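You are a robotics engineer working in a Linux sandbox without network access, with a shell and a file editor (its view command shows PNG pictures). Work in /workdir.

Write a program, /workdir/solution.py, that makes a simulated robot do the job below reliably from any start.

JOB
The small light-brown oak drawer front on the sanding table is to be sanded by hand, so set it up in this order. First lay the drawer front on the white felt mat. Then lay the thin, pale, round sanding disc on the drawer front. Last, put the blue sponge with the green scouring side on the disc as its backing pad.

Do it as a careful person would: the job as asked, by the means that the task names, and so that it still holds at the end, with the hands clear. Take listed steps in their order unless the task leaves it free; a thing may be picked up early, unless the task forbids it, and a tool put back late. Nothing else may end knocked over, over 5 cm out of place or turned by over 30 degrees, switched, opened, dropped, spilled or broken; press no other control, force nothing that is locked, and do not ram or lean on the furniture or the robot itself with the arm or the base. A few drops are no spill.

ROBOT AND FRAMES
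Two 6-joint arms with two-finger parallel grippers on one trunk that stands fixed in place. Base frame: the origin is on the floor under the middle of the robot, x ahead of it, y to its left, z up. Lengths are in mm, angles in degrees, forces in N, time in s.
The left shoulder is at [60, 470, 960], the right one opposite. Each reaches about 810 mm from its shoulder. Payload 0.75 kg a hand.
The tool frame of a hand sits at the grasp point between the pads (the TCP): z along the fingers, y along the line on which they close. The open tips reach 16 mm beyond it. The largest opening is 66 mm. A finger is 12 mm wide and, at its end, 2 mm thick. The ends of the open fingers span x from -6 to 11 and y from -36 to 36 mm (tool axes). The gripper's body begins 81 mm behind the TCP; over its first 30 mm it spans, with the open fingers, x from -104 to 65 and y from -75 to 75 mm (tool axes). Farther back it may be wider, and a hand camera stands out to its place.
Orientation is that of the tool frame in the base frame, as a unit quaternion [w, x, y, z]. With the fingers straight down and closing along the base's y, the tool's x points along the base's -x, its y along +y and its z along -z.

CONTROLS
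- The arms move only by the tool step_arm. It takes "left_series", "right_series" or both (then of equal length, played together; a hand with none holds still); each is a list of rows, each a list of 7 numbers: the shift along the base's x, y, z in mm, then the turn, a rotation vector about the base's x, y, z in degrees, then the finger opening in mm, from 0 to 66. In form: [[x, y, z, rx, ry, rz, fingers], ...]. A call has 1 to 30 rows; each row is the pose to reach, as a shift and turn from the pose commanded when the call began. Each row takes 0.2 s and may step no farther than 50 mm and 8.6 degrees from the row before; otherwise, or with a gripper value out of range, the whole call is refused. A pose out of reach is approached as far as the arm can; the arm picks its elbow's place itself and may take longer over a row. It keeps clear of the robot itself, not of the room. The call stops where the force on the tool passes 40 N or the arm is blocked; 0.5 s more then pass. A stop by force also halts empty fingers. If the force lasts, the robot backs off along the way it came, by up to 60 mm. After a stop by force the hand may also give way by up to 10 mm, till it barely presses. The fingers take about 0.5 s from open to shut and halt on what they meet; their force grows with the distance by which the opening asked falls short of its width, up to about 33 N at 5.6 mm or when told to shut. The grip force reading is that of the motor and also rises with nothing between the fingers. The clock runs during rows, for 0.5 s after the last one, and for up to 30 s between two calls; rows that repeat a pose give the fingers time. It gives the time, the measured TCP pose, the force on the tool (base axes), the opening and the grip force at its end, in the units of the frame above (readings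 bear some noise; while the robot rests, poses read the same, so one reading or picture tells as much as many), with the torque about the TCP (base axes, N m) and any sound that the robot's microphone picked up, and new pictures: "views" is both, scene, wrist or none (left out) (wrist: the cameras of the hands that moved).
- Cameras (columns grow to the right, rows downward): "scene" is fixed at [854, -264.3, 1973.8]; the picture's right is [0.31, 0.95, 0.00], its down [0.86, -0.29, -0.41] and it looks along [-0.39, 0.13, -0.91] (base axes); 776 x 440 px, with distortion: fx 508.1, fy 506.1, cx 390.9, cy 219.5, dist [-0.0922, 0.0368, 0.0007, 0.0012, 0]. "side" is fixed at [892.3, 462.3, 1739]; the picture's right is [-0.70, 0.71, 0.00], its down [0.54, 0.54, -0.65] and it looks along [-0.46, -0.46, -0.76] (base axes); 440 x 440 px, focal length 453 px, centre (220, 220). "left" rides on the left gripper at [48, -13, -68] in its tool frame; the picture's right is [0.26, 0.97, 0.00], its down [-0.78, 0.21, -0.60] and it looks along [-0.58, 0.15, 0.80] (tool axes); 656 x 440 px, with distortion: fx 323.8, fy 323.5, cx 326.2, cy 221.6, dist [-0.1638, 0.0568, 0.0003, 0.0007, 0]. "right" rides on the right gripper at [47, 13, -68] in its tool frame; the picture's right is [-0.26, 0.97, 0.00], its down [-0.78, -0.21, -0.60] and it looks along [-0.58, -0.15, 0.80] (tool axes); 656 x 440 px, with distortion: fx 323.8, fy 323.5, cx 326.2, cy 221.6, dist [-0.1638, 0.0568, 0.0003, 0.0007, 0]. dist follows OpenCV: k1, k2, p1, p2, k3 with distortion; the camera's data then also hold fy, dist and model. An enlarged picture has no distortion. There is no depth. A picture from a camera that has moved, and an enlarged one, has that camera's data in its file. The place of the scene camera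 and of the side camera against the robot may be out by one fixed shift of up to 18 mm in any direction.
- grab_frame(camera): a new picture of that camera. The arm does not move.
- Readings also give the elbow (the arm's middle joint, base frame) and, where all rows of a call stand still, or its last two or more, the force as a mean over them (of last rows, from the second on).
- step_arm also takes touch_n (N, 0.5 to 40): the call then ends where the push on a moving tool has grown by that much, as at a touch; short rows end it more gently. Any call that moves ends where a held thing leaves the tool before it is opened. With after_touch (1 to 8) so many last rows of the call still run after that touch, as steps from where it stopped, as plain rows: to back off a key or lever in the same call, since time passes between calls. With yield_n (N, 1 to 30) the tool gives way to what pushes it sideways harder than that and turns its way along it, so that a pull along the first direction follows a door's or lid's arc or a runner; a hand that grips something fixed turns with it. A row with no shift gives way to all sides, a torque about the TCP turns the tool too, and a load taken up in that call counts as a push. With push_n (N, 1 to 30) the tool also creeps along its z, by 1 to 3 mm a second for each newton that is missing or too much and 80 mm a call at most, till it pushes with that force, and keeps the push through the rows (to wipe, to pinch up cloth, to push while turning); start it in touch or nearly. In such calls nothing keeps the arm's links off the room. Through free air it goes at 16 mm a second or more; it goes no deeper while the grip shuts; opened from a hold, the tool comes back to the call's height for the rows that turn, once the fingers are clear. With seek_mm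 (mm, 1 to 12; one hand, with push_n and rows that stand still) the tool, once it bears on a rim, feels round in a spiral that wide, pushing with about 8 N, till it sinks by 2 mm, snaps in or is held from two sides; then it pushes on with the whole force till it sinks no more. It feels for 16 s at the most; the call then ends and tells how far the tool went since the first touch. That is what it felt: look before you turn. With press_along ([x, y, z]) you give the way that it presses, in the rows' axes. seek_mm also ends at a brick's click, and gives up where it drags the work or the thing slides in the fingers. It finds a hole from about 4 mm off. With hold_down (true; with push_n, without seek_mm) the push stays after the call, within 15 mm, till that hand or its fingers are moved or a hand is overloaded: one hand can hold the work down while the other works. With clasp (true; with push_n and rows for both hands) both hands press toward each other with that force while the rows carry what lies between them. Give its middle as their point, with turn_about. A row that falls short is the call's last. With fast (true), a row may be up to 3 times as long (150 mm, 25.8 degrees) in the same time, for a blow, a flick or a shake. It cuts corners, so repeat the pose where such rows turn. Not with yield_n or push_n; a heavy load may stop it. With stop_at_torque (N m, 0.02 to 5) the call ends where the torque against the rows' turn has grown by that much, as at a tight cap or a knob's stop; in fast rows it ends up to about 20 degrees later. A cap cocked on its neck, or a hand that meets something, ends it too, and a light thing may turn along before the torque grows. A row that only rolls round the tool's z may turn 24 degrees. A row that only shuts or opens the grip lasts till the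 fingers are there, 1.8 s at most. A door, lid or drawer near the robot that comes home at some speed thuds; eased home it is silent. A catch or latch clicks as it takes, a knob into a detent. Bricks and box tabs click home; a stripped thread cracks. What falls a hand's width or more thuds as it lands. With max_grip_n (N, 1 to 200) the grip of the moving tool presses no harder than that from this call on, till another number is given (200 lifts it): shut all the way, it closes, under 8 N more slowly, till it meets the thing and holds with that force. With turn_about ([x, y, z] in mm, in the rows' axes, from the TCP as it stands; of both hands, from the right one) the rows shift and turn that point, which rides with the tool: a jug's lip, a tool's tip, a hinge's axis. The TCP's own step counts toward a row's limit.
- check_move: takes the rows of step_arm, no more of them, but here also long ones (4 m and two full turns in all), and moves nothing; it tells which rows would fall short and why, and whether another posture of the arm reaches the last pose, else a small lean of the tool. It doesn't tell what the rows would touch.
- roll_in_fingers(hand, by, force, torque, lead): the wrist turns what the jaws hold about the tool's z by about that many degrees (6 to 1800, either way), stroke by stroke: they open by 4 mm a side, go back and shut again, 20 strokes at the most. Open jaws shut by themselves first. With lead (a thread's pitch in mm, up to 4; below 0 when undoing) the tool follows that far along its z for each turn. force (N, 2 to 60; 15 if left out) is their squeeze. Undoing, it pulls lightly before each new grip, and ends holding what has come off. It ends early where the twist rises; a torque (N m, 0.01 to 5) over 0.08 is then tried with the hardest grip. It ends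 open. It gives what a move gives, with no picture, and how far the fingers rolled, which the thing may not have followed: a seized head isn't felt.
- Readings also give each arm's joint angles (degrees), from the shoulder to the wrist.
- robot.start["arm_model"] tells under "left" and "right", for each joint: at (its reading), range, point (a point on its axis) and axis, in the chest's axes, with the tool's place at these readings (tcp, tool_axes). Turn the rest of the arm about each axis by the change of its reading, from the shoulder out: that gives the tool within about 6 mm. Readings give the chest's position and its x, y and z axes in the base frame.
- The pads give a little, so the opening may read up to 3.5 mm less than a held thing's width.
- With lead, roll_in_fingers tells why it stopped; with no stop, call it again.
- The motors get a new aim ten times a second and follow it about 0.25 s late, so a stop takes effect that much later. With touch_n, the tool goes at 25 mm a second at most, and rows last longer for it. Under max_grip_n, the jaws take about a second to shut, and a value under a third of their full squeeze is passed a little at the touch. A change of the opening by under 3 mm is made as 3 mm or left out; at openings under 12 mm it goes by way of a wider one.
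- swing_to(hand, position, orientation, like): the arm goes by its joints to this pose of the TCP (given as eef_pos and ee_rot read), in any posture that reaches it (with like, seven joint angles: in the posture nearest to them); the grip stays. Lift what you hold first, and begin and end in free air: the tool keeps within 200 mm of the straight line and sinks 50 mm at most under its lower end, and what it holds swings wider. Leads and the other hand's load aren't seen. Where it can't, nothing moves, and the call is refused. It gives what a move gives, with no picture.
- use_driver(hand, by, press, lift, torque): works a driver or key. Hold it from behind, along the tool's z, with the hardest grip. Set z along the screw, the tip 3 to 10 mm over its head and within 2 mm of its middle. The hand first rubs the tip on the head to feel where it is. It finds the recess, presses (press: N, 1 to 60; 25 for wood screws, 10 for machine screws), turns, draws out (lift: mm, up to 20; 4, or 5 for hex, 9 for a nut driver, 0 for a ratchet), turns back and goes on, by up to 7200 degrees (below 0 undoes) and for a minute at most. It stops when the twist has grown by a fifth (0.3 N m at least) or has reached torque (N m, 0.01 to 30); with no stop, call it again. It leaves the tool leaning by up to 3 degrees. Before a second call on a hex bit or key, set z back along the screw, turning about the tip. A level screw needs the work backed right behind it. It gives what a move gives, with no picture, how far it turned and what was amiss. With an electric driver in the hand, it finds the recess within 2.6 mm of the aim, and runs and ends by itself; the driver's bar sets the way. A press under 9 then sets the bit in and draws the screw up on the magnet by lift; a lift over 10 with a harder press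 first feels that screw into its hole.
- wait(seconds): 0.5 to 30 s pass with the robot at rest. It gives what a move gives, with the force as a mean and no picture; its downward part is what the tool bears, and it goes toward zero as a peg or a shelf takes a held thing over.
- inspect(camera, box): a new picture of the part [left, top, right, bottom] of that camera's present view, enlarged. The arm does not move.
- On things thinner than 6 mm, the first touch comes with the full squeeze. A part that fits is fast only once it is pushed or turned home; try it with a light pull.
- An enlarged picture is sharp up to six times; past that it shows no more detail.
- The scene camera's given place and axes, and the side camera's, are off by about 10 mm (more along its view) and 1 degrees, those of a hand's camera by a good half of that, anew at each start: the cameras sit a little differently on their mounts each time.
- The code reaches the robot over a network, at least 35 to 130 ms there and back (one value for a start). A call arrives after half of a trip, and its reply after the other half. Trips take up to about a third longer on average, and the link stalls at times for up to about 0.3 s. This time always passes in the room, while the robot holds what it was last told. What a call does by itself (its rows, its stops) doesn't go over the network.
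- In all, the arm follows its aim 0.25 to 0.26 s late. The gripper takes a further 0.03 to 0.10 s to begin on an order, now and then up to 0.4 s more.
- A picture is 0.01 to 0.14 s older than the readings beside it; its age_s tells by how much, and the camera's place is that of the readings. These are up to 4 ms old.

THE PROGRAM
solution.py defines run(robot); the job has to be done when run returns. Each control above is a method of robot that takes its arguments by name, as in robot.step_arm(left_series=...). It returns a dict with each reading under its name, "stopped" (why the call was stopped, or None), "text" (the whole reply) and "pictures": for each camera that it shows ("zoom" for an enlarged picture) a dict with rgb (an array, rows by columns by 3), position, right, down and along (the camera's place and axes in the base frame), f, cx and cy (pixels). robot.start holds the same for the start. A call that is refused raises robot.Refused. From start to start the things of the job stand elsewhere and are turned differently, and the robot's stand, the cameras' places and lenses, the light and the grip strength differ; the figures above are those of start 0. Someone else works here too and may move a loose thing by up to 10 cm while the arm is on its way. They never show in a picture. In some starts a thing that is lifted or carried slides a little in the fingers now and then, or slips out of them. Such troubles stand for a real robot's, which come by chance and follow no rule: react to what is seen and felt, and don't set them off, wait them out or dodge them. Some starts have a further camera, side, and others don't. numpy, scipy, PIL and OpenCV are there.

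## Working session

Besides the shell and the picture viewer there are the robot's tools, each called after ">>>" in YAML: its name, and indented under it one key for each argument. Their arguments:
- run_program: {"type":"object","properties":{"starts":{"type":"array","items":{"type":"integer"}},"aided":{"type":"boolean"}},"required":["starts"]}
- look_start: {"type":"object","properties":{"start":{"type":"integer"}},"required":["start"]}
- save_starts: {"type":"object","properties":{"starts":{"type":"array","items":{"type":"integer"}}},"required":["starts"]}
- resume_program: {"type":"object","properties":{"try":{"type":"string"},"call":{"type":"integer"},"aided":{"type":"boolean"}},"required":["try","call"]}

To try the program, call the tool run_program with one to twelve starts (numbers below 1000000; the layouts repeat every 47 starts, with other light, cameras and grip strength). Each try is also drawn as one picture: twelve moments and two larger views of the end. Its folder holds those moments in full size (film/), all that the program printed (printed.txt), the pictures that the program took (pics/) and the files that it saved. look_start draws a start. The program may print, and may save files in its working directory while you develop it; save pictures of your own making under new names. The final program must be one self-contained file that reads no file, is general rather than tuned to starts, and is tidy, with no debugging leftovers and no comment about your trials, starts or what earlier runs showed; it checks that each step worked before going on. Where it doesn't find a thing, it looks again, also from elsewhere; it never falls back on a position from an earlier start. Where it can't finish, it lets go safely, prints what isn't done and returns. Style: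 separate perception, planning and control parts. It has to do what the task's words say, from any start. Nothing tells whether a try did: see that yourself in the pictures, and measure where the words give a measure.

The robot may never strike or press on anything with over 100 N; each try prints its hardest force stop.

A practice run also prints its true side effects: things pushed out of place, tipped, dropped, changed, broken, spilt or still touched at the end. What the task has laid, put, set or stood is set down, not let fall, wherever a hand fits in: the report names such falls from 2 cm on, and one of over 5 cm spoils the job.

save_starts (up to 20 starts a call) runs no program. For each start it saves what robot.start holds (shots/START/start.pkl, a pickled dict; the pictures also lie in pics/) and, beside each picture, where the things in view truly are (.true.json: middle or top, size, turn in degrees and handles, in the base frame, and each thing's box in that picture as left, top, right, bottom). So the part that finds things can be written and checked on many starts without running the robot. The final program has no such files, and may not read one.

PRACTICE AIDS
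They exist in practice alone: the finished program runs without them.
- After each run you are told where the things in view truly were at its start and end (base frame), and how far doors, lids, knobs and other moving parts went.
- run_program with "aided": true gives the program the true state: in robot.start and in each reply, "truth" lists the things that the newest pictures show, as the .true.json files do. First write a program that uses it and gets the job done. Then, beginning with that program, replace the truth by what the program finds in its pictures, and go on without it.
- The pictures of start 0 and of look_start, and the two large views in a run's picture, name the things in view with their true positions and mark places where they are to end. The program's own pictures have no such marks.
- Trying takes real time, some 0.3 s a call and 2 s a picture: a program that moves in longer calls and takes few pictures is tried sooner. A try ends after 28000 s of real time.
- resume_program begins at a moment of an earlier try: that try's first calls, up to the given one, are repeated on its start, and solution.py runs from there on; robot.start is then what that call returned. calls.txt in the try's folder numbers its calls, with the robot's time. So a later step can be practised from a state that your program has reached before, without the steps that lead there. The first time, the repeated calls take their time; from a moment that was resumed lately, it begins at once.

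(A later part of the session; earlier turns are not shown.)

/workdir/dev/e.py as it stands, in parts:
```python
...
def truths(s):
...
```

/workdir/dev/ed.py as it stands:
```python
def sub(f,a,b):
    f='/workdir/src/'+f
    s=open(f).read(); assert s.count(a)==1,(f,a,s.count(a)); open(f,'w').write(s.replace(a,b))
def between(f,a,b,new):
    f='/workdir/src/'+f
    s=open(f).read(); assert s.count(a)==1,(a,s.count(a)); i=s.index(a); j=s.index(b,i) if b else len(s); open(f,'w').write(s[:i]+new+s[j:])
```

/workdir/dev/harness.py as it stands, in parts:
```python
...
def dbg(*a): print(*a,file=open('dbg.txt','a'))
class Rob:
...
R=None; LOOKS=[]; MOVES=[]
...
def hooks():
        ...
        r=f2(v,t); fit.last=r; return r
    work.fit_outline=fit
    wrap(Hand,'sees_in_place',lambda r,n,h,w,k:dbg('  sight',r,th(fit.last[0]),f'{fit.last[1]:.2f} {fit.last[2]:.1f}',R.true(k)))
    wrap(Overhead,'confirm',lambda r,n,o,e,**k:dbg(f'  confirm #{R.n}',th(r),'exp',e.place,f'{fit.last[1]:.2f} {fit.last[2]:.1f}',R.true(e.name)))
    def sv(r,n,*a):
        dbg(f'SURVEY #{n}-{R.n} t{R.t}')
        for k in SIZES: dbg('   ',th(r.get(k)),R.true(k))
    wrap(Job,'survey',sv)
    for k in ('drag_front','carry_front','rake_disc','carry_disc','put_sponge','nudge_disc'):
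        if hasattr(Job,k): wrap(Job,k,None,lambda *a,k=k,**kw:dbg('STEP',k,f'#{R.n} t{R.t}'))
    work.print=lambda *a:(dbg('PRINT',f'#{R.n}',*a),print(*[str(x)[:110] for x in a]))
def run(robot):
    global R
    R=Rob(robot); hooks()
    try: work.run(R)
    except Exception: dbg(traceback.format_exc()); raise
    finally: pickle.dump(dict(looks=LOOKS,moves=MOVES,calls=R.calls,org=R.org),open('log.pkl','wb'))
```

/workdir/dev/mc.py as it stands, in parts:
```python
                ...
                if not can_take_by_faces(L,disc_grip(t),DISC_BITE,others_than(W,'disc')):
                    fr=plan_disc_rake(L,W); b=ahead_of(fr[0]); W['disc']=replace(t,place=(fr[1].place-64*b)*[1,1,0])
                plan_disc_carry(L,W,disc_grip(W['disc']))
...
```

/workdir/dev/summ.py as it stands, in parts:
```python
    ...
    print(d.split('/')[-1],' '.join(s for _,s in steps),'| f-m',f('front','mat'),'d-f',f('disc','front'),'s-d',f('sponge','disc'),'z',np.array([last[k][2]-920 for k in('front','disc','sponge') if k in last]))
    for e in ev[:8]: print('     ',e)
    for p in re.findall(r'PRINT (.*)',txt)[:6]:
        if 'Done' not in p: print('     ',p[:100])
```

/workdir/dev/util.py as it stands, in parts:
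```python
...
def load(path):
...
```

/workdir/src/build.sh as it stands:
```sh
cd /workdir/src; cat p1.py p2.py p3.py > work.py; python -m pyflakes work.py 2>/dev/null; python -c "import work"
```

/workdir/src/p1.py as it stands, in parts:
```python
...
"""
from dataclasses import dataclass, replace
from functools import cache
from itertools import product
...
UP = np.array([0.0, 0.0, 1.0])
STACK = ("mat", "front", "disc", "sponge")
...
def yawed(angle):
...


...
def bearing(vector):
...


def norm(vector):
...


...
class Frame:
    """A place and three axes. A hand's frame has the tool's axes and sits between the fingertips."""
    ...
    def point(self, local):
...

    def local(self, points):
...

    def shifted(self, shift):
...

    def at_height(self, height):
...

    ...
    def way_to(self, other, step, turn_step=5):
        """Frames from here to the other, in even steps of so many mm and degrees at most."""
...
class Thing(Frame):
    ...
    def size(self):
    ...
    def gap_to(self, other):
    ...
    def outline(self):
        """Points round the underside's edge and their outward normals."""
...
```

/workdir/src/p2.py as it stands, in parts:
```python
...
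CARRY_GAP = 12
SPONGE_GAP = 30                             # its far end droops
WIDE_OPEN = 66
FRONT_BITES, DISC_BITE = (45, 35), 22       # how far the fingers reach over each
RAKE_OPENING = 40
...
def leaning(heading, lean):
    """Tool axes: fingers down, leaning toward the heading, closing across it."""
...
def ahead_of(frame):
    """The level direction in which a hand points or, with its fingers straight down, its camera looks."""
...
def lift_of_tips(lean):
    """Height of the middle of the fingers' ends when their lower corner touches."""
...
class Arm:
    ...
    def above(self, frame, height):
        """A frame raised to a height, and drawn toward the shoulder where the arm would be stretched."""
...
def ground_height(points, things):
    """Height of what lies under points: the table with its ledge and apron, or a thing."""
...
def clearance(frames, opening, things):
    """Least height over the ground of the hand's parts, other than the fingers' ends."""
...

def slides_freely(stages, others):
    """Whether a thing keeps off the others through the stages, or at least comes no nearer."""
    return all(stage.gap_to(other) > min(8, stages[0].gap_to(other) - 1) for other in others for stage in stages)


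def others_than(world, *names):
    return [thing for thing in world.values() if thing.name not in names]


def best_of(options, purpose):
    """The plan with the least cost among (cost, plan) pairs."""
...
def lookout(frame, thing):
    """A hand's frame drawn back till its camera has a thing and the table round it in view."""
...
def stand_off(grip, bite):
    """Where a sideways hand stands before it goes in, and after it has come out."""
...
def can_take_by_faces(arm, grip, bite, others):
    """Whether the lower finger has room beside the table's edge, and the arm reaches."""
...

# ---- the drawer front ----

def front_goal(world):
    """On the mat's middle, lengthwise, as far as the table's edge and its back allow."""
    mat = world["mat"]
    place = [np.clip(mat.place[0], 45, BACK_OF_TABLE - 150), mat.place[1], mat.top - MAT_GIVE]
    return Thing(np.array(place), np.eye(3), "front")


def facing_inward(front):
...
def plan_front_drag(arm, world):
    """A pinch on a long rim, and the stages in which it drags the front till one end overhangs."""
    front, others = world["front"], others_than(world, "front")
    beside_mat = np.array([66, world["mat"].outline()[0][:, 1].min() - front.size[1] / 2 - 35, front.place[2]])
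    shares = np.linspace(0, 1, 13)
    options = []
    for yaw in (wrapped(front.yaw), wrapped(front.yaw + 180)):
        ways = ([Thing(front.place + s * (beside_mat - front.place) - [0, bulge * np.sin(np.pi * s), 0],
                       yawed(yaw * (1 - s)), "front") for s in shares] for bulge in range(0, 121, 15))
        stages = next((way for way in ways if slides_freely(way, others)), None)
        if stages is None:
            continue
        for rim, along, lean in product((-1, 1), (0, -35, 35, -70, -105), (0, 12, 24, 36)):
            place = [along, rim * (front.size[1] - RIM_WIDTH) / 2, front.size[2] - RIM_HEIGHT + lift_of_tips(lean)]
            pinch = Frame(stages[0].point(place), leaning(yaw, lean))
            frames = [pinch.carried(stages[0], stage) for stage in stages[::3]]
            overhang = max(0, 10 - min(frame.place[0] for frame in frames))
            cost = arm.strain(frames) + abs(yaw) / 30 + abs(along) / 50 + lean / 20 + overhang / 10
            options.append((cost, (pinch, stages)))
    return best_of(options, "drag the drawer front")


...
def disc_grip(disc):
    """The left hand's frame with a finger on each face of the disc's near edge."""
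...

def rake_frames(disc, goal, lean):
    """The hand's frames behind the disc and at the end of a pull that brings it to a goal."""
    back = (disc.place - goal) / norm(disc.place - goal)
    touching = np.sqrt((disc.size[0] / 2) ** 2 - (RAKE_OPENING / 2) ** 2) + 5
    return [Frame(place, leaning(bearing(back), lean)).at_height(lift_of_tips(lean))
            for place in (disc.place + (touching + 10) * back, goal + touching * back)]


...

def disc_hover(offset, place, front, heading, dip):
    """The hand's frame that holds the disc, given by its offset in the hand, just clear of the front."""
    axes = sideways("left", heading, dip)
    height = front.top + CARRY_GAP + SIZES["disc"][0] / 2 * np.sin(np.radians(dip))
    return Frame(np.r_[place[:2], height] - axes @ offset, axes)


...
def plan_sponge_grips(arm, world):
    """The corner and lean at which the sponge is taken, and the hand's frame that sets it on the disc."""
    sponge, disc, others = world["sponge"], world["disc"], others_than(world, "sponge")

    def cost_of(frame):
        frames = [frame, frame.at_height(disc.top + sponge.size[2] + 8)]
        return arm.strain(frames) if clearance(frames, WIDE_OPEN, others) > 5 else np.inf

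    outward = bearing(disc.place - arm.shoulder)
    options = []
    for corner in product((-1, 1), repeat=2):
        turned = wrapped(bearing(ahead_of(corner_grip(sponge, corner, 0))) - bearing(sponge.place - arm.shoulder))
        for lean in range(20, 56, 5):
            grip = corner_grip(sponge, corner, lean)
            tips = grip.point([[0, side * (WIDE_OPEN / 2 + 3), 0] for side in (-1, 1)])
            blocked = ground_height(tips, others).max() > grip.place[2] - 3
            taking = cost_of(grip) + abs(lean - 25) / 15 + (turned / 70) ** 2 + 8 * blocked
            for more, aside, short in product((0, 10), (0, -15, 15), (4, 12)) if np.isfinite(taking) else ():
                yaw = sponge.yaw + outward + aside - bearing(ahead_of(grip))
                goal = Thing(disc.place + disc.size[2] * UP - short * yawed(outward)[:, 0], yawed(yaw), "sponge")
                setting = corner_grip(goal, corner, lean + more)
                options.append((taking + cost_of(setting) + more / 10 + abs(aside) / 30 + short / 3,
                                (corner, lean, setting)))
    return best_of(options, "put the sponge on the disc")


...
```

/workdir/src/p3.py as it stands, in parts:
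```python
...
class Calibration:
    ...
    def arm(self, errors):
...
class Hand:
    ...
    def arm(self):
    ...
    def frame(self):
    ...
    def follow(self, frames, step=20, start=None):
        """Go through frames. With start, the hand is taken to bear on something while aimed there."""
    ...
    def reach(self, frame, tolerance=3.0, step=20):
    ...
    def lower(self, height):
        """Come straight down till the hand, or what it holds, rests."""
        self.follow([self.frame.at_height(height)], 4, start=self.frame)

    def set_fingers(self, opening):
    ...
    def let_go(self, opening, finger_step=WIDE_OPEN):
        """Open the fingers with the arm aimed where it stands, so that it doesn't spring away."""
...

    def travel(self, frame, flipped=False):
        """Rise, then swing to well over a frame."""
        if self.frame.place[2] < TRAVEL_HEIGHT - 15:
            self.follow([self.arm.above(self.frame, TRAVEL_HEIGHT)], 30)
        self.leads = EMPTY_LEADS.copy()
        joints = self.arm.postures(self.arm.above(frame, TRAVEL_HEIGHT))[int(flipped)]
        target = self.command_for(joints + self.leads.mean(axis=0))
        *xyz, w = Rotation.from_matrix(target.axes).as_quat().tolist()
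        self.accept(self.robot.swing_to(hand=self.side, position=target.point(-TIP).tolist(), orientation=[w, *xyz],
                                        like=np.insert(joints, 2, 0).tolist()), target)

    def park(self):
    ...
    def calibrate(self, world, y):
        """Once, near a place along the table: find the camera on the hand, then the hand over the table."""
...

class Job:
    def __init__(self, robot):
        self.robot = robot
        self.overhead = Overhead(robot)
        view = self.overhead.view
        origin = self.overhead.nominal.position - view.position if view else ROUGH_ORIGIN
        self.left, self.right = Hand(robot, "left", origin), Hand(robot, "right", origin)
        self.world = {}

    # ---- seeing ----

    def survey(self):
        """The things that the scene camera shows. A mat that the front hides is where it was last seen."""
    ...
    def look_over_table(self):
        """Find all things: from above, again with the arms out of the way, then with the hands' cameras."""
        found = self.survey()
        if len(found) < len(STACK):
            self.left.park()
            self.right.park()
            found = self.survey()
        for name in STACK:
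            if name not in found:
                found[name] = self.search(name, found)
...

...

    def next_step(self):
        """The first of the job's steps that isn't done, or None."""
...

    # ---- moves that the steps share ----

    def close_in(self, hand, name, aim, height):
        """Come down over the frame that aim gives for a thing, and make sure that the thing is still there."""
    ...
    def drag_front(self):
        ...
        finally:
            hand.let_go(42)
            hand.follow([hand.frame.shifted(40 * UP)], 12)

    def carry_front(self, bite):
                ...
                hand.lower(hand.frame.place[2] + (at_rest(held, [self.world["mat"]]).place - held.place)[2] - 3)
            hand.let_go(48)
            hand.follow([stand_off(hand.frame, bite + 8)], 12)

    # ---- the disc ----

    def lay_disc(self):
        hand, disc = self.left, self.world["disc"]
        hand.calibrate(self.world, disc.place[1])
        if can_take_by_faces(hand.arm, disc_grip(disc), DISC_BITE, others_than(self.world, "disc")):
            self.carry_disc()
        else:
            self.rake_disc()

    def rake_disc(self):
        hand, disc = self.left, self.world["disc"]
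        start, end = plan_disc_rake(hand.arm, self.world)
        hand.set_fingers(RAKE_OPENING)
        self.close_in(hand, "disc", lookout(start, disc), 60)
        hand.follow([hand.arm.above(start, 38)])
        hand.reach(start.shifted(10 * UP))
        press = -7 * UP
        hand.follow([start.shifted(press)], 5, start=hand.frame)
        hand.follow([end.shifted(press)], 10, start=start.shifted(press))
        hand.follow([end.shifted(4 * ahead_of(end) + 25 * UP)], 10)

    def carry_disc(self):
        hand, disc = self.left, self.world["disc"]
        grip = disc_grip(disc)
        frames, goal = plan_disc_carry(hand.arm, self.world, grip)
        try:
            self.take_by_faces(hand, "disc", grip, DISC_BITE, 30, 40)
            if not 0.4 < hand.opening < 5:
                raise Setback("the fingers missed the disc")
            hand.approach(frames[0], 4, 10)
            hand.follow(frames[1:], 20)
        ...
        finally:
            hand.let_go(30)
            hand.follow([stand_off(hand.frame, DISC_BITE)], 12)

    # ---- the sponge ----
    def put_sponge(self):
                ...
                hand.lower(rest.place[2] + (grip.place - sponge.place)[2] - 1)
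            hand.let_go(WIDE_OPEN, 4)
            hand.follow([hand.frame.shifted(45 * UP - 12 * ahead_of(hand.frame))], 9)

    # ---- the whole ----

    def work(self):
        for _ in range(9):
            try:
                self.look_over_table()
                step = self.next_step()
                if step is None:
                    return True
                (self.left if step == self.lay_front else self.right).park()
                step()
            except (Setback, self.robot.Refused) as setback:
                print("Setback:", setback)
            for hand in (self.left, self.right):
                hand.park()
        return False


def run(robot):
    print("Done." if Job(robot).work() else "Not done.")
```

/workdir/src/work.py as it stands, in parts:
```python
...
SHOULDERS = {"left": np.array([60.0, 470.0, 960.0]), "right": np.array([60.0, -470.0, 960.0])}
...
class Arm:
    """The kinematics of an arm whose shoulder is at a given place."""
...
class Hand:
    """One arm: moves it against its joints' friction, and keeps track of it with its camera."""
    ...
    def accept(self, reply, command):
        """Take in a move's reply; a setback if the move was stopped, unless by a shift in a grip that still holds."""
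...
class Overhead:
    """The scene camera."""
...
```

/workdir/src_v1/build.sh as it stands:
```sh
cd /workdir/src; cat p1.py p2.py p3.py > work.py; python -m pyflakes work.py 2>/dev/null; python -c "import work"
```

```bash
cd /workdir; cp -r src src_v2; cat > /tmp/e1.py <<'E'
from ed import *
sub('p1.py','from dataclasses import dataclass, replace\n','from contextlib import suppress\nfrom dataclasses import dataclass, replace\n')
sub('p2.py','SPONGE_GAP = 30                             # its far end droops\n','SPONGE_GAP = 40                             # its far end droops\n')
between('p2.py','def rake_frames(','def disc_hover(','''def sweep_frames(places, heading, lean):
    """The hand's frames with the fingertips on the table at each of some places."""
    return [Frame(place, leaning(heading, lean)).at_height(lift_of_tips(lean)) for place in places]


def sweep_cost(arm, frames, opening, others):
    """The strain of a sweep; infinite unless the arm reaches, the tips land free and the hand stays clear."""
    strain = arm.strain(frames)
    tips = frames[0].point([[0, side * (opening / 2 + 6), 0] for side in (-1, 1)])
    free = (np.isfinite(strain) and ground_height(tips, others).max() <= 0
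            and clearance(frames + frames[0].way_to(frames[1], 30), opening, others) > 4)
    return strain if free else np.inf


def plan_disc_rake(arm, world):
    """A pull, by two fingers behind it, that leaves the disc partly over the table's edge, and how
    often to make it: fingers that have to land short, on the disc, drag it only a little each time."""
    disc, others = world["disc"], others_than(world, "disc")
    touching = np.sqrt((disc.size[0] / 2) ** 2 - (RAKE_OPENING / 2) ** 2) + 5
    options = []
    for aside in range(-120, 121, 15):
        goal = replace(disc, place=np.array([19, disc.place[1] + aside, 0]))
        grip, back = disc_grip(goal), yawed(bearing(disc.place - goal.place))[:, 0]
        if not (can_take_by_faces(arm, grip, DISC_BITE, others) and slides_freely([disc] + disc.way_to(goal, 25), others)):
            continue
        cost = arm.strain([stand_off(grip, DISC_BITE)], flipped=True) + abs(aside) / 60
        for lean, short in product(range(15, 46, 5), (0, 30, 55, 80)):
            frames = sweep_frames([disc.place + (touching + 10 - short) * back, goal.place + touching * back],
                                  bearing(back), lean)
            if (frames[0].place - frames[1].place) @ back > short / 2:
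                options.append((cost + sweep_cost(arm, frames, RAKE_OPENING, others) + lean / 20 + short / 4,
                                (frames, 1 + short // 12)))
    return best_of(options, "pull the disc to the table's edge")


def plan_disc_push(arm, world):
    """A push, by the shut fingers, that brings in a disc that leans on the front's side or hangs over it."""
    disc, front = world["disc"], facing_inward(world["front"])
    along, across, _ = front.local(disc.place)
    side = np.sign(across)
    flank = max((side * front.local(world[name].outline()[0])[:, 1]).max() for name in ("mat", "front"))
    places = [front.point([along, side * y, 0]) for y in (abs(across) + disc.size[0] / 2 + 25, flank + 10)]
    sweeps = [(lean / 15 + inward / 90, sweep_frames(places, -side * inward, lean))
              for inward, lean in product(range(0, 91, 15), range(15, 46, 5))]
    return best_of([(cost + sweep_cost(arm, frames, 0, others_than(world, "disc")), frames) for cost, frames in sweeps],
                   "push the disc onto the drawer front")


''')
sub('p2.py','taking + cost_of(setting) + more / 10 + abs','taking + cost_of(setting) - more / 10 + abs')
between('p2.py','# ---- the drawer front ----','def front_goal(','''def steps_done(world, slack):
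    """How many of the job's steps hold, counted in their order; slack is how far aside the disc may lie."""
    front, disc, sponge = (world[name] for name in STACK[1:])
    held = [np.all(abs((front.place - front_goal(world).place)[:2]) < [35, 22]),
            np.all(abs(front.local(disc.place)[:2]) < [110, slack]),
            norm((sponge.place - disc.place)[:2]) < 20]
    return int(np.cumprod(held).sum())


# ---- the drawer front ----

''')
# control
sub('p3.py','''        self.follow([self.frame.at_height(height)], 4, start=self.frame)
''','''        with suppress(Setback):
            self.follow([self.frame.at_height(height)], 4, start=self.frame)

    def sweep(self, start, end):
        """Set the fingertips down, draw them along the table and lift them off."""
        press = -7 * UP
        self.follow([self.arm.above(start, 38)])
        self.reach(start.shifted(10 * UP))
        self.follow([start.shifted(press)], 5, start=self.frame)
        self.follow([end.shifted(press)], 10, start=start.shifted(press))
        self.follow([end.shifted(4 * yawed(bearing(start.place - end.place))[:, 0] + 25 * UP)], 10)
''')
sub('p3.py','''    def travel(self, frame, flipped=False):''','''    def withdraw(self, opening, frame, finger_step=WIDE_OPEN):
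        """Let go and come away to a frame, also if the hand is stopped on the way."""
        for _ in range(3):
            with suppress(Setback):
                self.let_go(opening, finger_step)
                self.follow([frame], 10)
                return

    def travel(self, frame, flipped=False):''')
sub('p3.py','''            hand.let_go(42)
            hand.follow([hand.frame.shifted(40 * UP)], 12)
''','''            hand.withdraw(42, hand.frame.shifted(40 * UP))
''')
sub('p3.py','''            hand.let_go(48)
            hand.follow([stand_off(hand.frame, bite + 8)], 12)
''','''            hand.withdraw(48, stand_off(hand.frame, bite + 8))
''')
sub('p3.py','''            hand.let_go(30)
            hand.follow([stand_off(hand.frame, DISC_BITE)], 12)
''','''            hand.withdraw(30, stand_off(hand.frame, DISC_BITE))
''')
sub('p3.py','''            hand.let_go(WIDE_OPEN, 4)
            hand.follow([hand.frame.shifted(45 * UP - 12 * ahead_of(hand.frame))], 9)
''','''            hand.withdraw(WIDE_OPEN, hand.frame.shifted(45 * UP - 12 * ahead_of(hand.frame)), 4)
''')
between('p3.py','    def lay_disc(self):','    def carry_disc(','''    def lay_disc(self):
        disc, front = self.world["disc"], facing_inward(self.world["front"])
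        askew = disc.gap_to(front) < -6
        hand = self.right if askew and front.local(disc.place)[1] < 0 else self.left
        hand.calibrate(self.world, disc.place[1])
        if askew:
            self.push_disc(hand)
        elif can_take_by_faces(hand.arm, disc_grip(disc), DISC_BITE, others_than(self.world, "disc")):
            self.carry_disc()
        else:
            self.rake_disc()

    def rake_disc(self):
        hand = self.left
        (start, end), strokes = plan_disc_rake(hand.arm, self.world)
        hand.set_fingers(RAKE_OPENING)
        self.close_in(hand, "disc", lookout(start, self.world["disc"]), 60)
        for _ in range(strokes):
            hand.sweep(start, end)

    def push_disc(self, hand):
        self.disc_slack = min(self.disc_slack + 10, 55)     # what pushes don't mend is put up with
        start, end = plan_disc_push(hand.arm, self.world)
        self.close_in(hand, "disc", start, 75)
        hand.set_fingers(0)
        hand.sweep(start, end)
        hand.set_fingers(WIDE_OPEN)

''')
between('p3.py','    def next_step(self):','    # ---- moves that','')
sub('p3.py','''        self.world = {}
''','''        self.world = {}
        self.disc_slack = 20
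''')
between('p3.py','''        """Find all things: from above''','''        for name in STACK:
            if name not in found:''','''        """Find all things: from above with the arms out of the way, a second time, then with the hands' cameras."""
        self.left.park()
        self.right.park()
        found = self.survey()
        if len(found) < len(STACK):
            found = self.survey()
''')
between('p3.py','    def work(self):',None,'''    def work(self):
        """Look, work on the first step that doesn't hold, and look again. Gives how many steps hold."""
        steps = (self.lay_front, self.lay_disc, self.put_sponge)
        done = setbacks = 0
        for rounds_left in reversed(range(MOST_ROUNDS)):
            try:
                self.look_over_table()
                done = steps_done(self.world, self.disc_slack)
                if done == len(steps) or rounds_left == 0 or setbacks >= MOST_SETBACKS:
                    break
                steps[done]()
            except (Setback, self.robot.Refused) as setback:
                print("Setback:", setback)
                setbacks += 1
                if setbacks > MOST_SETBACKS:
                    break
        return done


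def run(robot):
    done = Job(robot).work()
    print("Done." if done == len(STEPS) else "Not done: " + "; ".join(STEPS[done:]) + ".")
''')
sub('p3.py','''class Job:
''','''STEPS = ("the drawer front on the mat", "the disc on the drawer front", "the sponge on the disc")
MOST_ROUNDS, MOST_SETBACKS = 24, 10


class Job:
''')
E
PYTHONPATH=/workdir/dev python /tmp/e1.py && sh src/build.sh; sed -i 's/fr=plan_disc_rake(L,W);/fr,n=plan_disc_rake(L,W); res[n]+=1;/' dev/mc.py; cd dev; time python mc.py disc
```

```text
0 [172.9 202.2   0. ] yaw -77 dist 600 no way to pull the disc to the table's edge sp [105.5 296. ]
Counter({'ok': 135, 1: 125, 3: 8, 7: 2, "no way to pull the disc to the table's edge": 1})
real	0m45.169s
user	0m45.190s
sys	0m0.059s
```

```bash
cd /workdir/dev; cat > /tmp/d.py <<'E'
from e import *
org,W=truths(0); arm=Arm('left',SHOULDERS['left']-org)
W['front']=front_goal(W); W['disc']=replace(W['disc'],place=np.array([172.9,202.2,0]))
disc,others=W['disc'],others_than(W,'disc'); print(W['sponge'].yaw, disc.gap_to(W['sponge']))
for aside in range(-120,121,15):
    goal = replace(disc, place=np.array([19, disc.place[1] + aside, 0]))
    grip, back = disc_grip(goal), yawed(bearing(disc.place - goal.place))[:, 0]
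    print(aside,can_take_by_faces(arm, grip, DISC_BITE, others),slides_freely([disc] + disc.way_to(goal, 25), others),[round(min(s.gap_to(o) for s in disc.way_to(goal,25))) for o in others])
E
PYTHONPATH=. python /tmp/d.py
```

```text
Traceback (most recent call last):
  File "/tmp/d.py", line 1, in <module>
    from e import *
  File "/workdir/dev/e.py", line 2, in <module>
    from work import *; import util, pickle, time
    ^^^^^^^^^^^^^^^^^^
  File "/workdir/src/work.py", line 12, in <module>
    import cv2
ModuleNotFoundError: No module named 'cv2'
```

```bash
cd /workdir/dev; echo $PYTHONPATH; cp /tmp/d.py d_.py; python d_.py
```

```text
118.27912655619461 5.03724122049843
-120 False False [-34, -33, 9]
-105 True False [-19, -18, 7]
-90 True False [-4, -3, 6]
-75 True False [11, 12, 3]
-60 True False [26, 27, -1]
-45 True False [41, 42, -4]
-30 True False [56, 57, -9]
-15 True False [71, 72, -15]
0 True False [86, 87, -22]
15 True False [88, 89, -28]
30 True False [90, 91, -35]
45 True False [92, 93, -41]
60 True False [94, 95, -48]
75 True False [97, 97, -54]
90 True False [97, 98, -61]
105 True False [99, 100, -57]
120 True False [101, 102, -62]
```

```bash
cd /workdir; cat > /tmp/e2.py <<'E'
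from ed import *
between('p2.py','def slides_freely(','def others_than(','''def crowding(stages, others):
    """By how much a sliding thing comes nearer to the others than it should, or than it already is."""
    limits = [min(8, stages[0].gap_to(other) - 1) for other in others]
    return max(0, *(limit - stage.gap_to(other) for limit, other in zip(limits, others) for stage in stages))


''')
sub('p2.py','if slides_freely(way, others)), None)','if not crowding(way, others)), None)')
sub('p2.py','''        if not (can_take_by_faces(arm, grip, DISC_BITE, others) and slides_freely([disc] + disc.way_to(goal, 25), others)):
            continue
        cost = arm.strain([stand_off(grip, DISC_BITE)], flipped=True) + abs(aside) / 60
''','''        brush = crowding([disc] + disc.way_to(goal, 25), others)
        if brush > 25 or not can_take_by_faces(arm, grip, DISC_BITE, others):
            continue
        cost = arm.strain([stand_off(grip, DISC_BITE)], flipped=True) + abs(aside) / 60 + brush
''')
E
PYTHONPATH=/workdir/dev:$PYTHONPATH python /tmp/e2.py && sh src/build.sh; cd dev; (python mc.py disc 1 8 > /tmp/a.txt &  python mc.py disc 2 8 > /tmp/b.txt; wait); cat /tmp/a.txt /tmp/b.txt
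```

```text
Counter({'ok': 272, 1: 250, 3: 19, 5: 2, 7: 1})
Counter({'ok': 272, 1: 239, 3: 33})
```

```bash
cd /workdir; python - <<'E'
import pickle,json
d={}
for s in range(34):
    st=pickle.load(open(f'shots/{s}/start.pkl','rb')); d[s]=[float(x) for x in list(st['left_eef_pos'])+list(st['right_eef_pos'])]
json.dump(d,open('dev/startkeys.json','w'))
E
grep -rh "left the tool" runs/02*/calls.txt runs/02*/*/dbg.txt runs/02*/dbg.txt 2>/dev/null | head -3
cat > dev/faults.py <<'E'
"""Faults injected in practice, to exercise the recoveries."""
import json, numpy as np, work
from work import *
def which(start):
    K=json.load(open('/workdir/dev/startkeys.json')); v=np.r_[start['left_eef_pos'],start['right_eef_pos']]
    s=min(K,key=lambda k:norm(np.array(K[k])-v))
    return json.load(open('/workdir/dev/faults.json')).get(s) if norm(np.array(K[s])-v)<3 else None
def once(obj,name,new):
    old=getattr(obj,name)
    def g(*a,**k):
        setattr(obj,name,old); return new(old,*a,**k)
    setattr(obj,name,g)
def install(R,dbg):
    F=which(R.start)
    dbg('FAULTS',F)
    for f in F or []:
        kind=f[0]
        if kind=='disc_dy':
            def p(old,arm,world,grip,f=f):
                w=dict(world); w['front']=w['front'].shifted([0,f[1],0]); return old(arm,w,grip)
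            once(work,'plan_disc_carry',p)
        if kind=='sponge_off':
            def p(old,arm,world,f=f):
                w=dict(world); w['disc']=w['disc'].shifted([f[1],f[2],0]); return old(arm,w)
            once(work,'plan_sponge_grips',p)
        if kind=='short':
            sc=work.sweep_cost; n=[0]
            def p(old,arm,world,f=f):
                d=world['disc']; work.sweep_cost=lambda a,fr,o,ot: sc(a,fr,o,ot) if norm((fr[0].place-d.place)[:2])<f[1] else np.inf
                try: return old(arm,world)
                finally: work.sweep_cost=sc
            once(work,'plan_disc_rake',p)
        if kind=='blind':
            old=Overhead.find; left=[f[2]]
            def find(o,name,others,f=f,old=old,left=left):
                if name==f[1] and left[0]>0: left[0]-=1; return None
                return old(o,name,others)
            Overhead.find=find
        if kind=='drop':   # ['drop', name, y relative to the mat at which it slips out]
            oldsend=Hand.send; armed=[True]
            step={'front':'carry_front','disc':'carry_disc','sponge':'put_sponge'}[f[1]]
            def send(h,commands,finger_step=66,f=f,oldsend=oldsend,armed=armed,step=step):
                if not(armed[0] and R.step==step and h.holding and h.asked_opening<15): return oldsend(h,commands,finger_step)
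                off=h.frame.place-h.command.place
                ys=[(c.place+off)[1]+22 for c in commands]
                hit=[i for i,y in enumerate(ys) if (y>f[2] if f[1]=='front' else y<f[2])]
                if not hit: return oldsend(h,commands,finger_step)
                armed[0]=False; oldsend(h,commands[:hit[0]+1]); was=h.asked_opening
                dbg('DROP',f,h.frame.place)
                h.asked_opening={'front':40,'disc':10,'sponge':66}[f[1]]
                back=h.command.shifted(-h.command.axes[:,2]*{'front':60,'disc':40,'sponge':0}[f[1]])
                oldsend(h,[h.command]+[back]*4)
                if f[1]=='sponge': oldsend(h,[h.command.shifted(15*UP)]*2)
                h.asked_opening=was; oldsend(h,[h.command]*4)
                h.accept(dict(R.last,stopped='the held thing left the tool'),h.command)
            Hand.send=send
E
python - <<'E'
s=open('/workdir/dev/harness.py').read()
s=s.replace("('drag_front','carry_front','rake_disc','carry_disc','put_sponge','nudge_disc')","('drag_front','carry_front','rake_disc','carry_disc','put_sponge','push_disc','search')")
s=s.replace("lambda *a,k=k,**kw:dbg('STEP',k,f'#{R.n} t{R.t}'))","lambda *a,k=k,**kw:(setattr(R,'step',k),dbg('STEP',k,f'#{R.n} t{R.t}')))")
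s=s.replace("R=Rob(robot); hooks()","R=Rob(robot); R.step=None; hooks()\n    import faults; faults.install(R,dbg)")
open('/workdir/dev/harness.py','w').write(s)
s=open('/workdir/dev/summ.py').read()
s=s.replace("if 'Done' not in p","if 'Done.' not in p")
s=s.replace("    for e in ev[:8]","    F=re.findall(r'FAULTS (\\[.*)',txt)\n    if F: print('   faults',F[0])\n    for e in ev[:8]")
open('/workdir/dev/summ.py','w').write(s)
E
cat > dev/faults.json <<'E'
{"0":[["disc_dy",35]],"1":[["disc_dy",62]],"2":[["disc_dy",90]],"3":[["disc_dy",118]],
"4":[["drop","front",-110]],"5":[["drop","front",-60]],"6":[["drop","disc",130]],"7":[["drop","sponge",130]],"8":[["drop","sponge",85]],
"9":[["short",50]],"10":[["blind","disc",2]],"11":[["blind","front",2]]}
E
cat > solution.py <<'E'
import sys; sys.path.insert(0,'/workdir/dev')
from harness import run
E
```

```text
PRINT #132 Setback: the left hand stopped in row 2 (left hand): the held thing left the tool
PRINT #152 Setback: the left hand stopped in row 2 (left hand): the held thing left the tool
```

>>> run_program:
  starts: [0,1,2,3,4,5,6,7,8,9,10,11]
  aided: true

```text
start 0: the program ran to its end; ended at 205 s after 207 calls; force stops 0; side effects: none; picture: runs/027_start0/film.png
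truly, at the start (base frame, mm): oak drawer front middle [552.0, -208.0, 930.0], turned 8.0 degrees; clean filter mat middle [510.0, 35.0, 924.0], turned -90.0 degrees; new P240 sanding disc middle [615.0, 207.0, 921.0], turned -77.0 degrees; sponge middle [554.0, 353.0, 936.0]; emergency stop middle [688.0, -791.0, 870.0], slid to 0.0 (shut 0.0, open 6.0); zone selector middle [670.0, -826.0, 859.0], turned to 0.0 degrees (shut 0.0, open 90.0); vacuum selector middle [628.0, -887.0, 855.0], turned to 0.0 degrees (shut 0.0, open 60.0); yellow reset button middle [651.0, -859.0, 853.0], slid to -0.0 (shut 0.0, open 4.0); red stop button middle [610.0, -918.0, 849.0], slid to -0.0 (shut 0.0, open 4.0); green start button middle [590.0, -949.0, 847.0], slid to -0.0 (shut 0.0, open 4.0)
truly, at the end (base frame, mm): oak drawer front middle [511.0, 16.0, 936.0], turned -1.0 degrees; clean filter mat middle [510.0, 33.0, 923.0], turned -90.0 degrees; new P240 sanding disc middle [516.0, 22.0, 945.0], turned -141.0 degrees; sponge middle [511.0, 24.0, 963.0]
truly, parts that move: emergency stop slides from 0 (shut) to 6 (open) mm: 0 at the start, 0 to 0 on the way, 0 at the end; zone selector turns from 0 (shut) to 90 (open) degrees: 0 at the start, 0 to 0 on the way, 0 at the end; vacuum selector turns from 0 (shut) to 60 (open) degrees: 0 at the start, 0 to 0 on the way, 0 at the end; yellow reset button slides from 0 (shut) to 4 (open) mm: -0 at the start, -0 to -0 on the way, -0 at the end; red stop button slides from 0 (shut) to 4 (open) mm: -0 at the start, -0 to -0 on the way, -0 at the end; green start button slides from 0 (shut) to 4 (open) mm: -0 at the start, -0 to -0 on the way, -0 at the end; fan filter louvre turns from 0 (shut) to 80 (open) degrees: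 -0 at the start, -0 to -0 on the way, -0 at the end; sander switch slides from 0 (shut) to 10 (open) mm: 0 at the start, 0 to 0 on the way, 0 at the end
Done.

start 1: the program ran to its end; ended at 168 s after 172 calls; force stops 0; side effects: none; picture: runs/027_start1/film.png
truly, at the start (base frame, mm): oak drawer front middle [562.0, -313.0, 930.0], turned -85.0 degrees; clean filter mat middle [510.0, -65.0, 924.0], turned -90.0 degrees; new P240 sanding disc middle [537.0, 119.0, 921.0], turned 42.0 degrees; sponge middle [522.0, 313.0, 936.0]
truly, at the end (base frame, mm): oak drawer front middle [507.0, -81.0, 936.0], turned 1.0 degrees; clean filter mat middle [509.0, -67.0, 923.0], turned -90.0 degrees; new P240 sanding disc middle [511.0, -67.0, 945.0], turned -9.0 degrees; sponge middle [511.0, -66.0, 963.0]
truly, parts that move: sander switch slides from 0 (shut) to 10 (open) mm: 0 at the start, 0 to 0 on the way, 0 at the end
Done.

start 2: the program ran to its end; ended at 294 s after 370 calls; force stops 0; side effects: none; picture: runs/027_start2/film.png
truly, at the start (base frame, mm): oak drawer front middle [580.0, -255.0, 930.0], turned -11.0 degrees; clean filter mat middle [510.0, -15.0, 924.0], turned -90.0 degrees; new P240 sanding disc middle [522.0, 171.0, 921.0], turned 11.0 degrees; sponge middle [509.0, 408.0, 936.0]; emergency stop middle [688.0, -841.0, 870.0], slid to 0.0 (shut 0.0, open 6.0); zone selector middle [670.0, -876.0, 859.0], turned to 0.0 degrees (shut 0.0, open 90.0); yellow reset button middle [650.0, -909.0, 853.0], slid to -0.0 (shut 0.0, open 4.0); vacuum selector middle [628.0, -937.0, 855.0], turned to 0.0 degrees (shut 0.0, open 60.0)
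truly, at the end (base frame, mm): oak drawer front middle [511.0, -16.0, 936.0], turned 0.0 degrees; clean filter mat middle [510.0, -15.0, 923.0], turned -90.0 degrees; new P240 sanding disc middle [510.0, 70.0, 943.0], turned -52.0 degrees; sponge middle [509.0, 408.0, 936.0]
truly, parts that move: emergency stop slides from 0 (shut) to 6 (open) mm: 0 at the start, 0 to 0 on the way, 0 at the end; zone selector turns from 0 (shut) to 90 (open) degrees: 0 at the start, 0 to 0 on the way, 0 at the end; yellow reset button slides from 0 (shut) to 4 (open) mm: -0 at the start, -0 to -0 on the way, -0 at the end; vacuum selector turns from 0 (shut) to 60 (open) degrees: 0 at the start, 0 to 0 on the way, 0 at the end; fan filter louvre turns from 0 (shut) to 80 (open) degrees: -0 at the start, -0 to -0 on the way, -0 at the end
Setback: can't find the disc
Setback: can't find the disc
Setback: can't find the disc
Setback: can't find the disc
Setback: can't find the disc
Setback: can't find the disc
Setback: can't find the disc
Setback: can't find the disc
Setback: can't find the disc
Setback: can't find the disc
Setback: can't find the disc
Not done: the disc on the drawer front; the sponge on the disc.

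start 3: the program ran to its end; ended at 303 s after 429 calls; force stops 0; side effects: none; picture: runs/027_start3/film.png
truly, at the start (base frame, mm): oak drawer front middle [497.0, -231.0, 930.0], turned 179.0 degrees; clean filter mat middle [460.0, -15.0, 924.0], turned -90.0 degrees; new P240 sanding disc middle [537.0, 225.0, 921.0], turned -136.0 degrees; sponge middle [509.0, 515.0, 936.0]; emergency stop middle [638.0, -841.0, 870.0], slid to 0.0 (shut 0.0, open 6.0); zone selector middle [620.0, -876.0, 859.0], turned to 0.0 degrees (shut 0.0, open 90.0); yellow reset button middle [600.0, -909.0, 853.0], slid to -0.0 (shut 0.0, open 4.0); vacuum selector middle [578.0, -937.0, 855.0], turned to 0.0 degrees (shut 0.0, open 60.0); red stop button middle [560.0, -968.0, 849.0], slid to -0.0 (shut 0.0, open 4.0)
truly, at the end (base frame, mm): oak drawer front middle [461.0, -17.0, 936.0], turned 180.0 degrees; clean filter mat middle [460.0, -15.0, 923.0], turned -90.0 degrees; new P240 sanding disc middle [459.0, 102.0, 936.0], turned 165.0 degrees; sponge middle [509.0, 515.0, 936.0]
truly, parts that move: emergency stop slides from 0 (shut) to 6 (open) mm: 0 at the start, 0 to 0 on the way, 0 at the end; zone selector turns from 0 (shut) to 90 (open) degrees: 0 at the start, 0 to 0 on the way, 0 at the end; yellow reset button slides from 0 (shut) to 4 (open) mm: -0 at the start, -0 to -0 on the way, -0 at the end; vacuum selector turns from 0 (shut) to 60 (open) degrees: 0 at the start, 0 to 0 on the way, 0 at the end; red stop button slides from 0 (shut) to 4 (open) mm: -0 at the start, -0 to -0 on the way, -0 at the end; fan filter louvre turns from 0 (shut) to 80 (open) degrees: -0 at the start, -0 to -0 on the way, -0 at the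 end
Setback: the right hand's camera doesn't see the table
Setback: can't find the disc
Setback: can't find the disc
Setback: can't find the disc
Setback: the disc isn't where it was
Setback: can't find the disc
Setback: can't find the disc
Setback: can't find the disc
Setback: can't find the disc
Setback: can't find the disc
Setback: can't find the disc
Not done: the disc on the drawer front; the sponge on the disc.

start 4: the program ran to its end; ended at 157 s after 165 calls; force stops 0; side effects: none; picture: runs/027_start4/film.png
truly, at the start (base frame, mm): oak drawer front middle [522.0, -246.0, 930.0], turned -4.0 degrees; clean filter mat middle [460.0, -15.0, 924.0], turned -90.0 degrees; new P240 sanding disc middle [476.0, 204.0, 921.0], turned -108.0 degrees; sponge middle [497.0, 395.0, 936.0]; emergency stop middle [638.0, -841.0, 870.0], slid to 0.0 (shut 0.0, open 6.0); zone selector middle [620.0, -876.0, 859.0], turned to 0.0 degrees (shut 0.0, open 90.0); yellow reset button middle [600.0, -909.0, 853.0], slid to -0.0 (shut 0.0, open 4.0); vacuum selector middle [578.0, -937.0, 855.0], turned to 0.0 degrees (shut 0.0, open 60.0); red stop button middle [560.0, -968.0, 849.0], slid to -0.0 (shut 0.0, open 4.0); green start button middle [539.0, -999.0, 847.0], slid to -0.0 (shut 0.0, open 4.0)
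truly, at the end (base frame, mm): oak drawer front middle [459.0, -13.0, 936.0], turned 0.0 degrees; clean filter mat middle [431.0, -10.0, 923.0], turned -91.0 degrees; new P240 sanding disc middle [456.0, -14.0, 948.0], turned 178.0 degrees; sponge middle [452.0, -6.0, 965.0]
truly, parts that move: emergency stop slides from 0 (shut) to 6 (open) mm: 0 at the start, 0 to 0 on the way, 0 at the end; zone selector turns from 0 (shut) to 90 (open) degrees: 0 at the start, 0 to 0 on the way, 0 at the end; yellow reset button slides from 0 (shut) to 4 (open) mm: -0 at the start, -0 to -0 on the way, -0 at the end; vacuum selector turns from 0 (shut) to 60 (open) degrees: 0 at the start, 0 to 0 on the way, 0 at the end; red stop button slides from 0 (shut) to 4 (open) mm: -0 at the start, -0 to -0 on the way, -0 at the end; green start button slides from 0 (shut) to 4 (open) mm: -0 at the start, -0 to -0 on the way, -0 at the end; sander switch slides from 0 (shut) to 10 (open) mm: 0 at the start, 0 to 0 on the way, 0 at the end
Done.

start 5: the program ran to its end; ended at 156 s after 158 calls; force stops 0; side effects: none; picture: runs/027_start5/film.png
truly, at the start (base frame, mm): oak drawer front middle [497.0, -295.0, 930.0], turned -3.0 degrees; clean filter mat middle [460.0, -65.0, 924.0], turned -90.0 degrees; new P240 sanding disc middle [455.0, 103.0, 921.0], turned -73.0 degrees; sponge middle [462.0, 382.0, 936.0]
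truly, at the end (base frame, mm): oak drawer front middle [461.0, -66.0, 936.0], turned 0.0 degrees; clean filter mat middle [439.0, -64.0, 923.0], turned -90.0 degrees; new P240 sanding disc middle [463.0, -65.0, 947.0], turned -145.0 degrees; sponge middle [460.0, -67.0, 965.0]
truly, parts that move: fan filter louvre turns from 0 (shut) to 80 (open) degrees: -0 at the start, -0 to -0 on the way, -0 at the end; sander switch slides from 0 (shut) to 10 (open) mm: 0 at the start, 0 to 0 on the way, 0 at the end
Done.

start 6: the program ran to its end; ended at 155 s after 149 calls; force stops 0; side effects: none; picture: runs/027_start6/film.png
truly, at the start (base frame, mm): oak drawer front middle [575.0, -312.0, 930.0], turned -36.0 degrees; clean filter mat middle [510.0, -65.0, 924.0], turned -90.0 degrees; new P240 sanding disc middle [526.0, 206.0, 921.0], turned 108.0 degrees; sponge middle [497.0, 373.0, 936.0]
truly, at the end (base frame, mm): oak drawer front middle [510.0, -70.0, 936.0], turned -2.0 degrees; clean filter mat middle [510.0, -65.0, 923.0], turned -90.0 degrees; new P240 sanding disc middle [515.0, -71.0, 947.0], turned 35.0 degrees; sponge middle [516.0, -69.0, 965.0]
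truly, parts that move: fan filter louvre turns from 0 (shut) to 80 (open) degrees: -0 at the start, -0 to -0 on the way, -0 at the end
Done.

start 7: the program ran to its end; ended at 180 s after 181 calls; force stops 0; side effects: none; picture: runs/027_start7/film.png
truly, at the start (base frame, mm): oak drawer front middle [501.0, -267.0, 930.0], turned 40.0 degrees; clean filter mat middle [460.0, -15.0, 924.0], turned -90.0 degrees; new P240 sanding disc middle [490.0, 171.0, 921.0], turned -76.0 degrees; sponge middle [562.0, 486.0, 936.0]; emergency stop middle [638.0, -841.0, 870.0], slid to 0.0 (shut 0.0, open 6.0); zone selector middle [620.0, -876.0, 859.0], turned to 0.0 degrees (shut 0.0, open 90.0)
truly, at the end (base frame, mm): oak drawer front middle [461.0, -16.0, 937.0], turned 0.0 degrees; clean filter mat middle [460.0, -15.0, 923.0], turned -90.0 degrees; new P240 sanding disc middle [461.0, -15.0, 948.0], turned -150.0 degrees; sponge middle [461.0, -12.0, 965.0]
truly, parts that move: emergency stop slides from 0 (shut) to 6 (open) mm: 0 at the start, 0 to 0 on the way, 0 at the end; zone selector turns from 0 (shut) to 90 (open) degrees: 0 at the start, 0 to 0 on the way, 0 at the end; fan filter louvre turns from 0 (shut) to 80 (open) degrees: -0 at the start, -0 to -0 on the way, -0 at the end; sander switch slides from 0 (shut) to 10 (open) mm: 0 at the start, 0 to 0 on the way, 0 at the end
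Setback: the left hand has lost its hold
Done.

start 8: the program ran to its end; ended at 194 s after 187 calls; force stops 0; side effects: sponge was let fall 5 cm into its place; picture: runs/027_start8/film.png
truly, at the start (base frame, mm): oak drawer front middle [569.0, -362.0, 930.0], turned -156.0 degrees; clean filter mat middle [510.0, -115.0, 924.0], turned -90.0 degrees; new P240 sanding disc middle [501.0, 139.0, 921.0], turned 99.0 degrees; sponge middle [626.0, 270.0, 936.0]
truly, at the end (base frame, mm): oak drawer front middle [509.0, -115.0, 936.0], turned -180.0 degrees; clean filter mat middle [510.0, -114.0, 923.0], turned -90.0 degrees; new P240 sanding disc middle [507.0, -115.0, 947.0], turned 28.0 degrees; sponge middle [504.0, -109.0, 965.0]
truly, parts that move: fan filter louvre turns from 0 (shut) to 80 (open) degrees: -0 at the start, -0 to -0 on the way, -0 at the end; sander switch slides from 0 (shut) to 10 (open) mm: 0 at the start, 0 to 0 on the way, 0 at the end
Setback: the left hand has lost its hold
Done.

start 9: the program ran to its end; ended at 177 s after 169 calls; force stops 0; side effects: none; picture: runs/027_start9/film.png
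truly, at the start (base frame, mm): oak drawer front middle [574.0, -212.0, 930.0], turned 92.0 degrees; clean filter mat middle [510.0, 35.0, 924.0], turned -90.0 degrees; new P240 sanding disc middle [622.0, 203.0, 921.0], turned 92.0 degrees; sponge middle [558.0, 434.0, 936.0]; emergency stop middle [688.0, -791.0, 870.0], slid to 0.0 (shut 0.0, open 6.0); zone selector middle [670.0, -826.0, 859.0], turned to 0.0 degrees (shut 0.0, open 90.0); vacuum selector middle [628.0, -887.0, 855.0], turned to 0.0 degrees (shut 0.0, open 60.0); yellow reset button middle [650.0, -859.0, 853.0], slid to -0.0 (shut 0.0, open 4.0); red stop button middle [610.0, -918.0, 849.0], slid to -0.0 (shut 0.0, open 4.0); green start button middle [590.0, -949.0, 847.0], slid to -0.0 (shut 0.0, open 4.0)
truly, at the end (base frame, mm): oak drawer front middle [510.0, 35.0, 936.0], turned 180.0 degrees; clean filter mat middle [510.0, 35.0, 923.0], turned -90.0 degrees; new P240 sanding disc middle [513.0, 35.0, 947.0], turned 30.0 degrees; sponge middle [515.0, 37.0, 965.0]
truly, parts that move: emergency stop slides from 0 (shut) to 6 (open) mm: 0 at the start, 0 to 0 on the way, 0 at the end; zone selector turns from 0 (shut) to 90 (open) degrees: 0 at the start, 0 to 0 on the way, 0 at the end; vacuum selector turns from 0 (shut) to 60 (open) degrees: 0 at the start, 0 to 0 on the way, 0 at the end; yellow reset button slides from 0 (shut) to 4 (open) mm: -0 at the start, -0 to -0 on the way, -0 at the end; red stop button slides from 0 (shut) to 4 (open) mm: -0 at the start, -0 to -0 on the way, -0 at the end; green start button slides from 0 (shut) to 4 (open) mm: -0 at the start, -0 to -0 on the way, -0 at the end; fan filter louvre turns from 0 (shut) to 80 (open) degrees: -0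 at the start, -0 to -0 on the way, -0 at the end; sander switch slides from 0 (shut) to 10 (open) mm: 0 at the start, 0 to 0 on the way, 0 at the end
Done.

start 10: the program ran to its end; ended at 184 s after 186 calls; force stops 0; side effects: none; picture: runs/027_start10/film.png
truly, at the start (base frame, mm): oak drawer front middle [553.0, -331.0, 930.0], turned 153.0 degrees; clean filter mat middle [510.0, -65.0, 924.0], turned -90.0 degrees; new P240 sanding disc middle [534.0, 244.0, 921.0], turned -140.0 degrees; sponge middle [514.0, 417.0, 936.0]; emergency stop middle [688.0, -891.0, 870.0], slid to 0.0 (shut 0.0, open 6.0)
truly, at the end (base frame, mm): oak drawer front middle [511.0, -67.0, 936.0], turned 179.0 degrees; clean filter mat middle [510.0, -65.0, 923.0], turned -90.0 degrees; new P240 sanding disc middle [510.0, -67.0, 948.0], turned 153.0 degrees; sponge middle [509.0, -67.0, 965.0]
truly, parts that move: emergency stop slides from 0 (shut) to 6 (open) mm: 0 at the start, 0 to 0 on the way, 0 at the end; fan filter louvre turns from 0 (shut) to 80 (open) degrees: -0 at the start, -0 to -0 on the way, -0 at the end; sander switch slides from 0 (shut) to 10 (open) mm: 0 at the start, 0 to 0 on the way, 0 at the end
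Done.

start 11: the program ran to its end; ended at 171 s after 169 calls; force stops 0; side effects: none; picture: runs/027_start11/film.png
truly, at the start (base frame, mm): oak drawer front middle [555.0, -308.0, 930.0], turned -23.0 degrees; clean filter mat middle [510.0, -65.0, 924.0], turned -90.0 degrees; new P240 sanding disc middle [549.0, 217.0, 921.0], turned 14.0 degrees; sponge middle [529.0, 371.0, 936.0]
truly, at the end (base frame, mm): oak drawer front middle [511.0, -63.0, 936.0], turned -1.0 degrees; clean filter mat middle [510.0, -64.0, 923.0], turned -90.0 degrees; new P240 sanding disc middle [514.0, -63.0, 948.0], turned -59.0 degrees; sponge middle [515.0, -67.0, 965.0]
truly, parts that move: fan filter louvre turns from 0 (shut) to 80 (open) degrees: -0 at the start, -0 to -0 on the way, -0 at the end; sander switch slides from 0 (shut) to 10 (open) mm: 0 at the start, 0 to 0 on the way, 0 at the end
Done.
```

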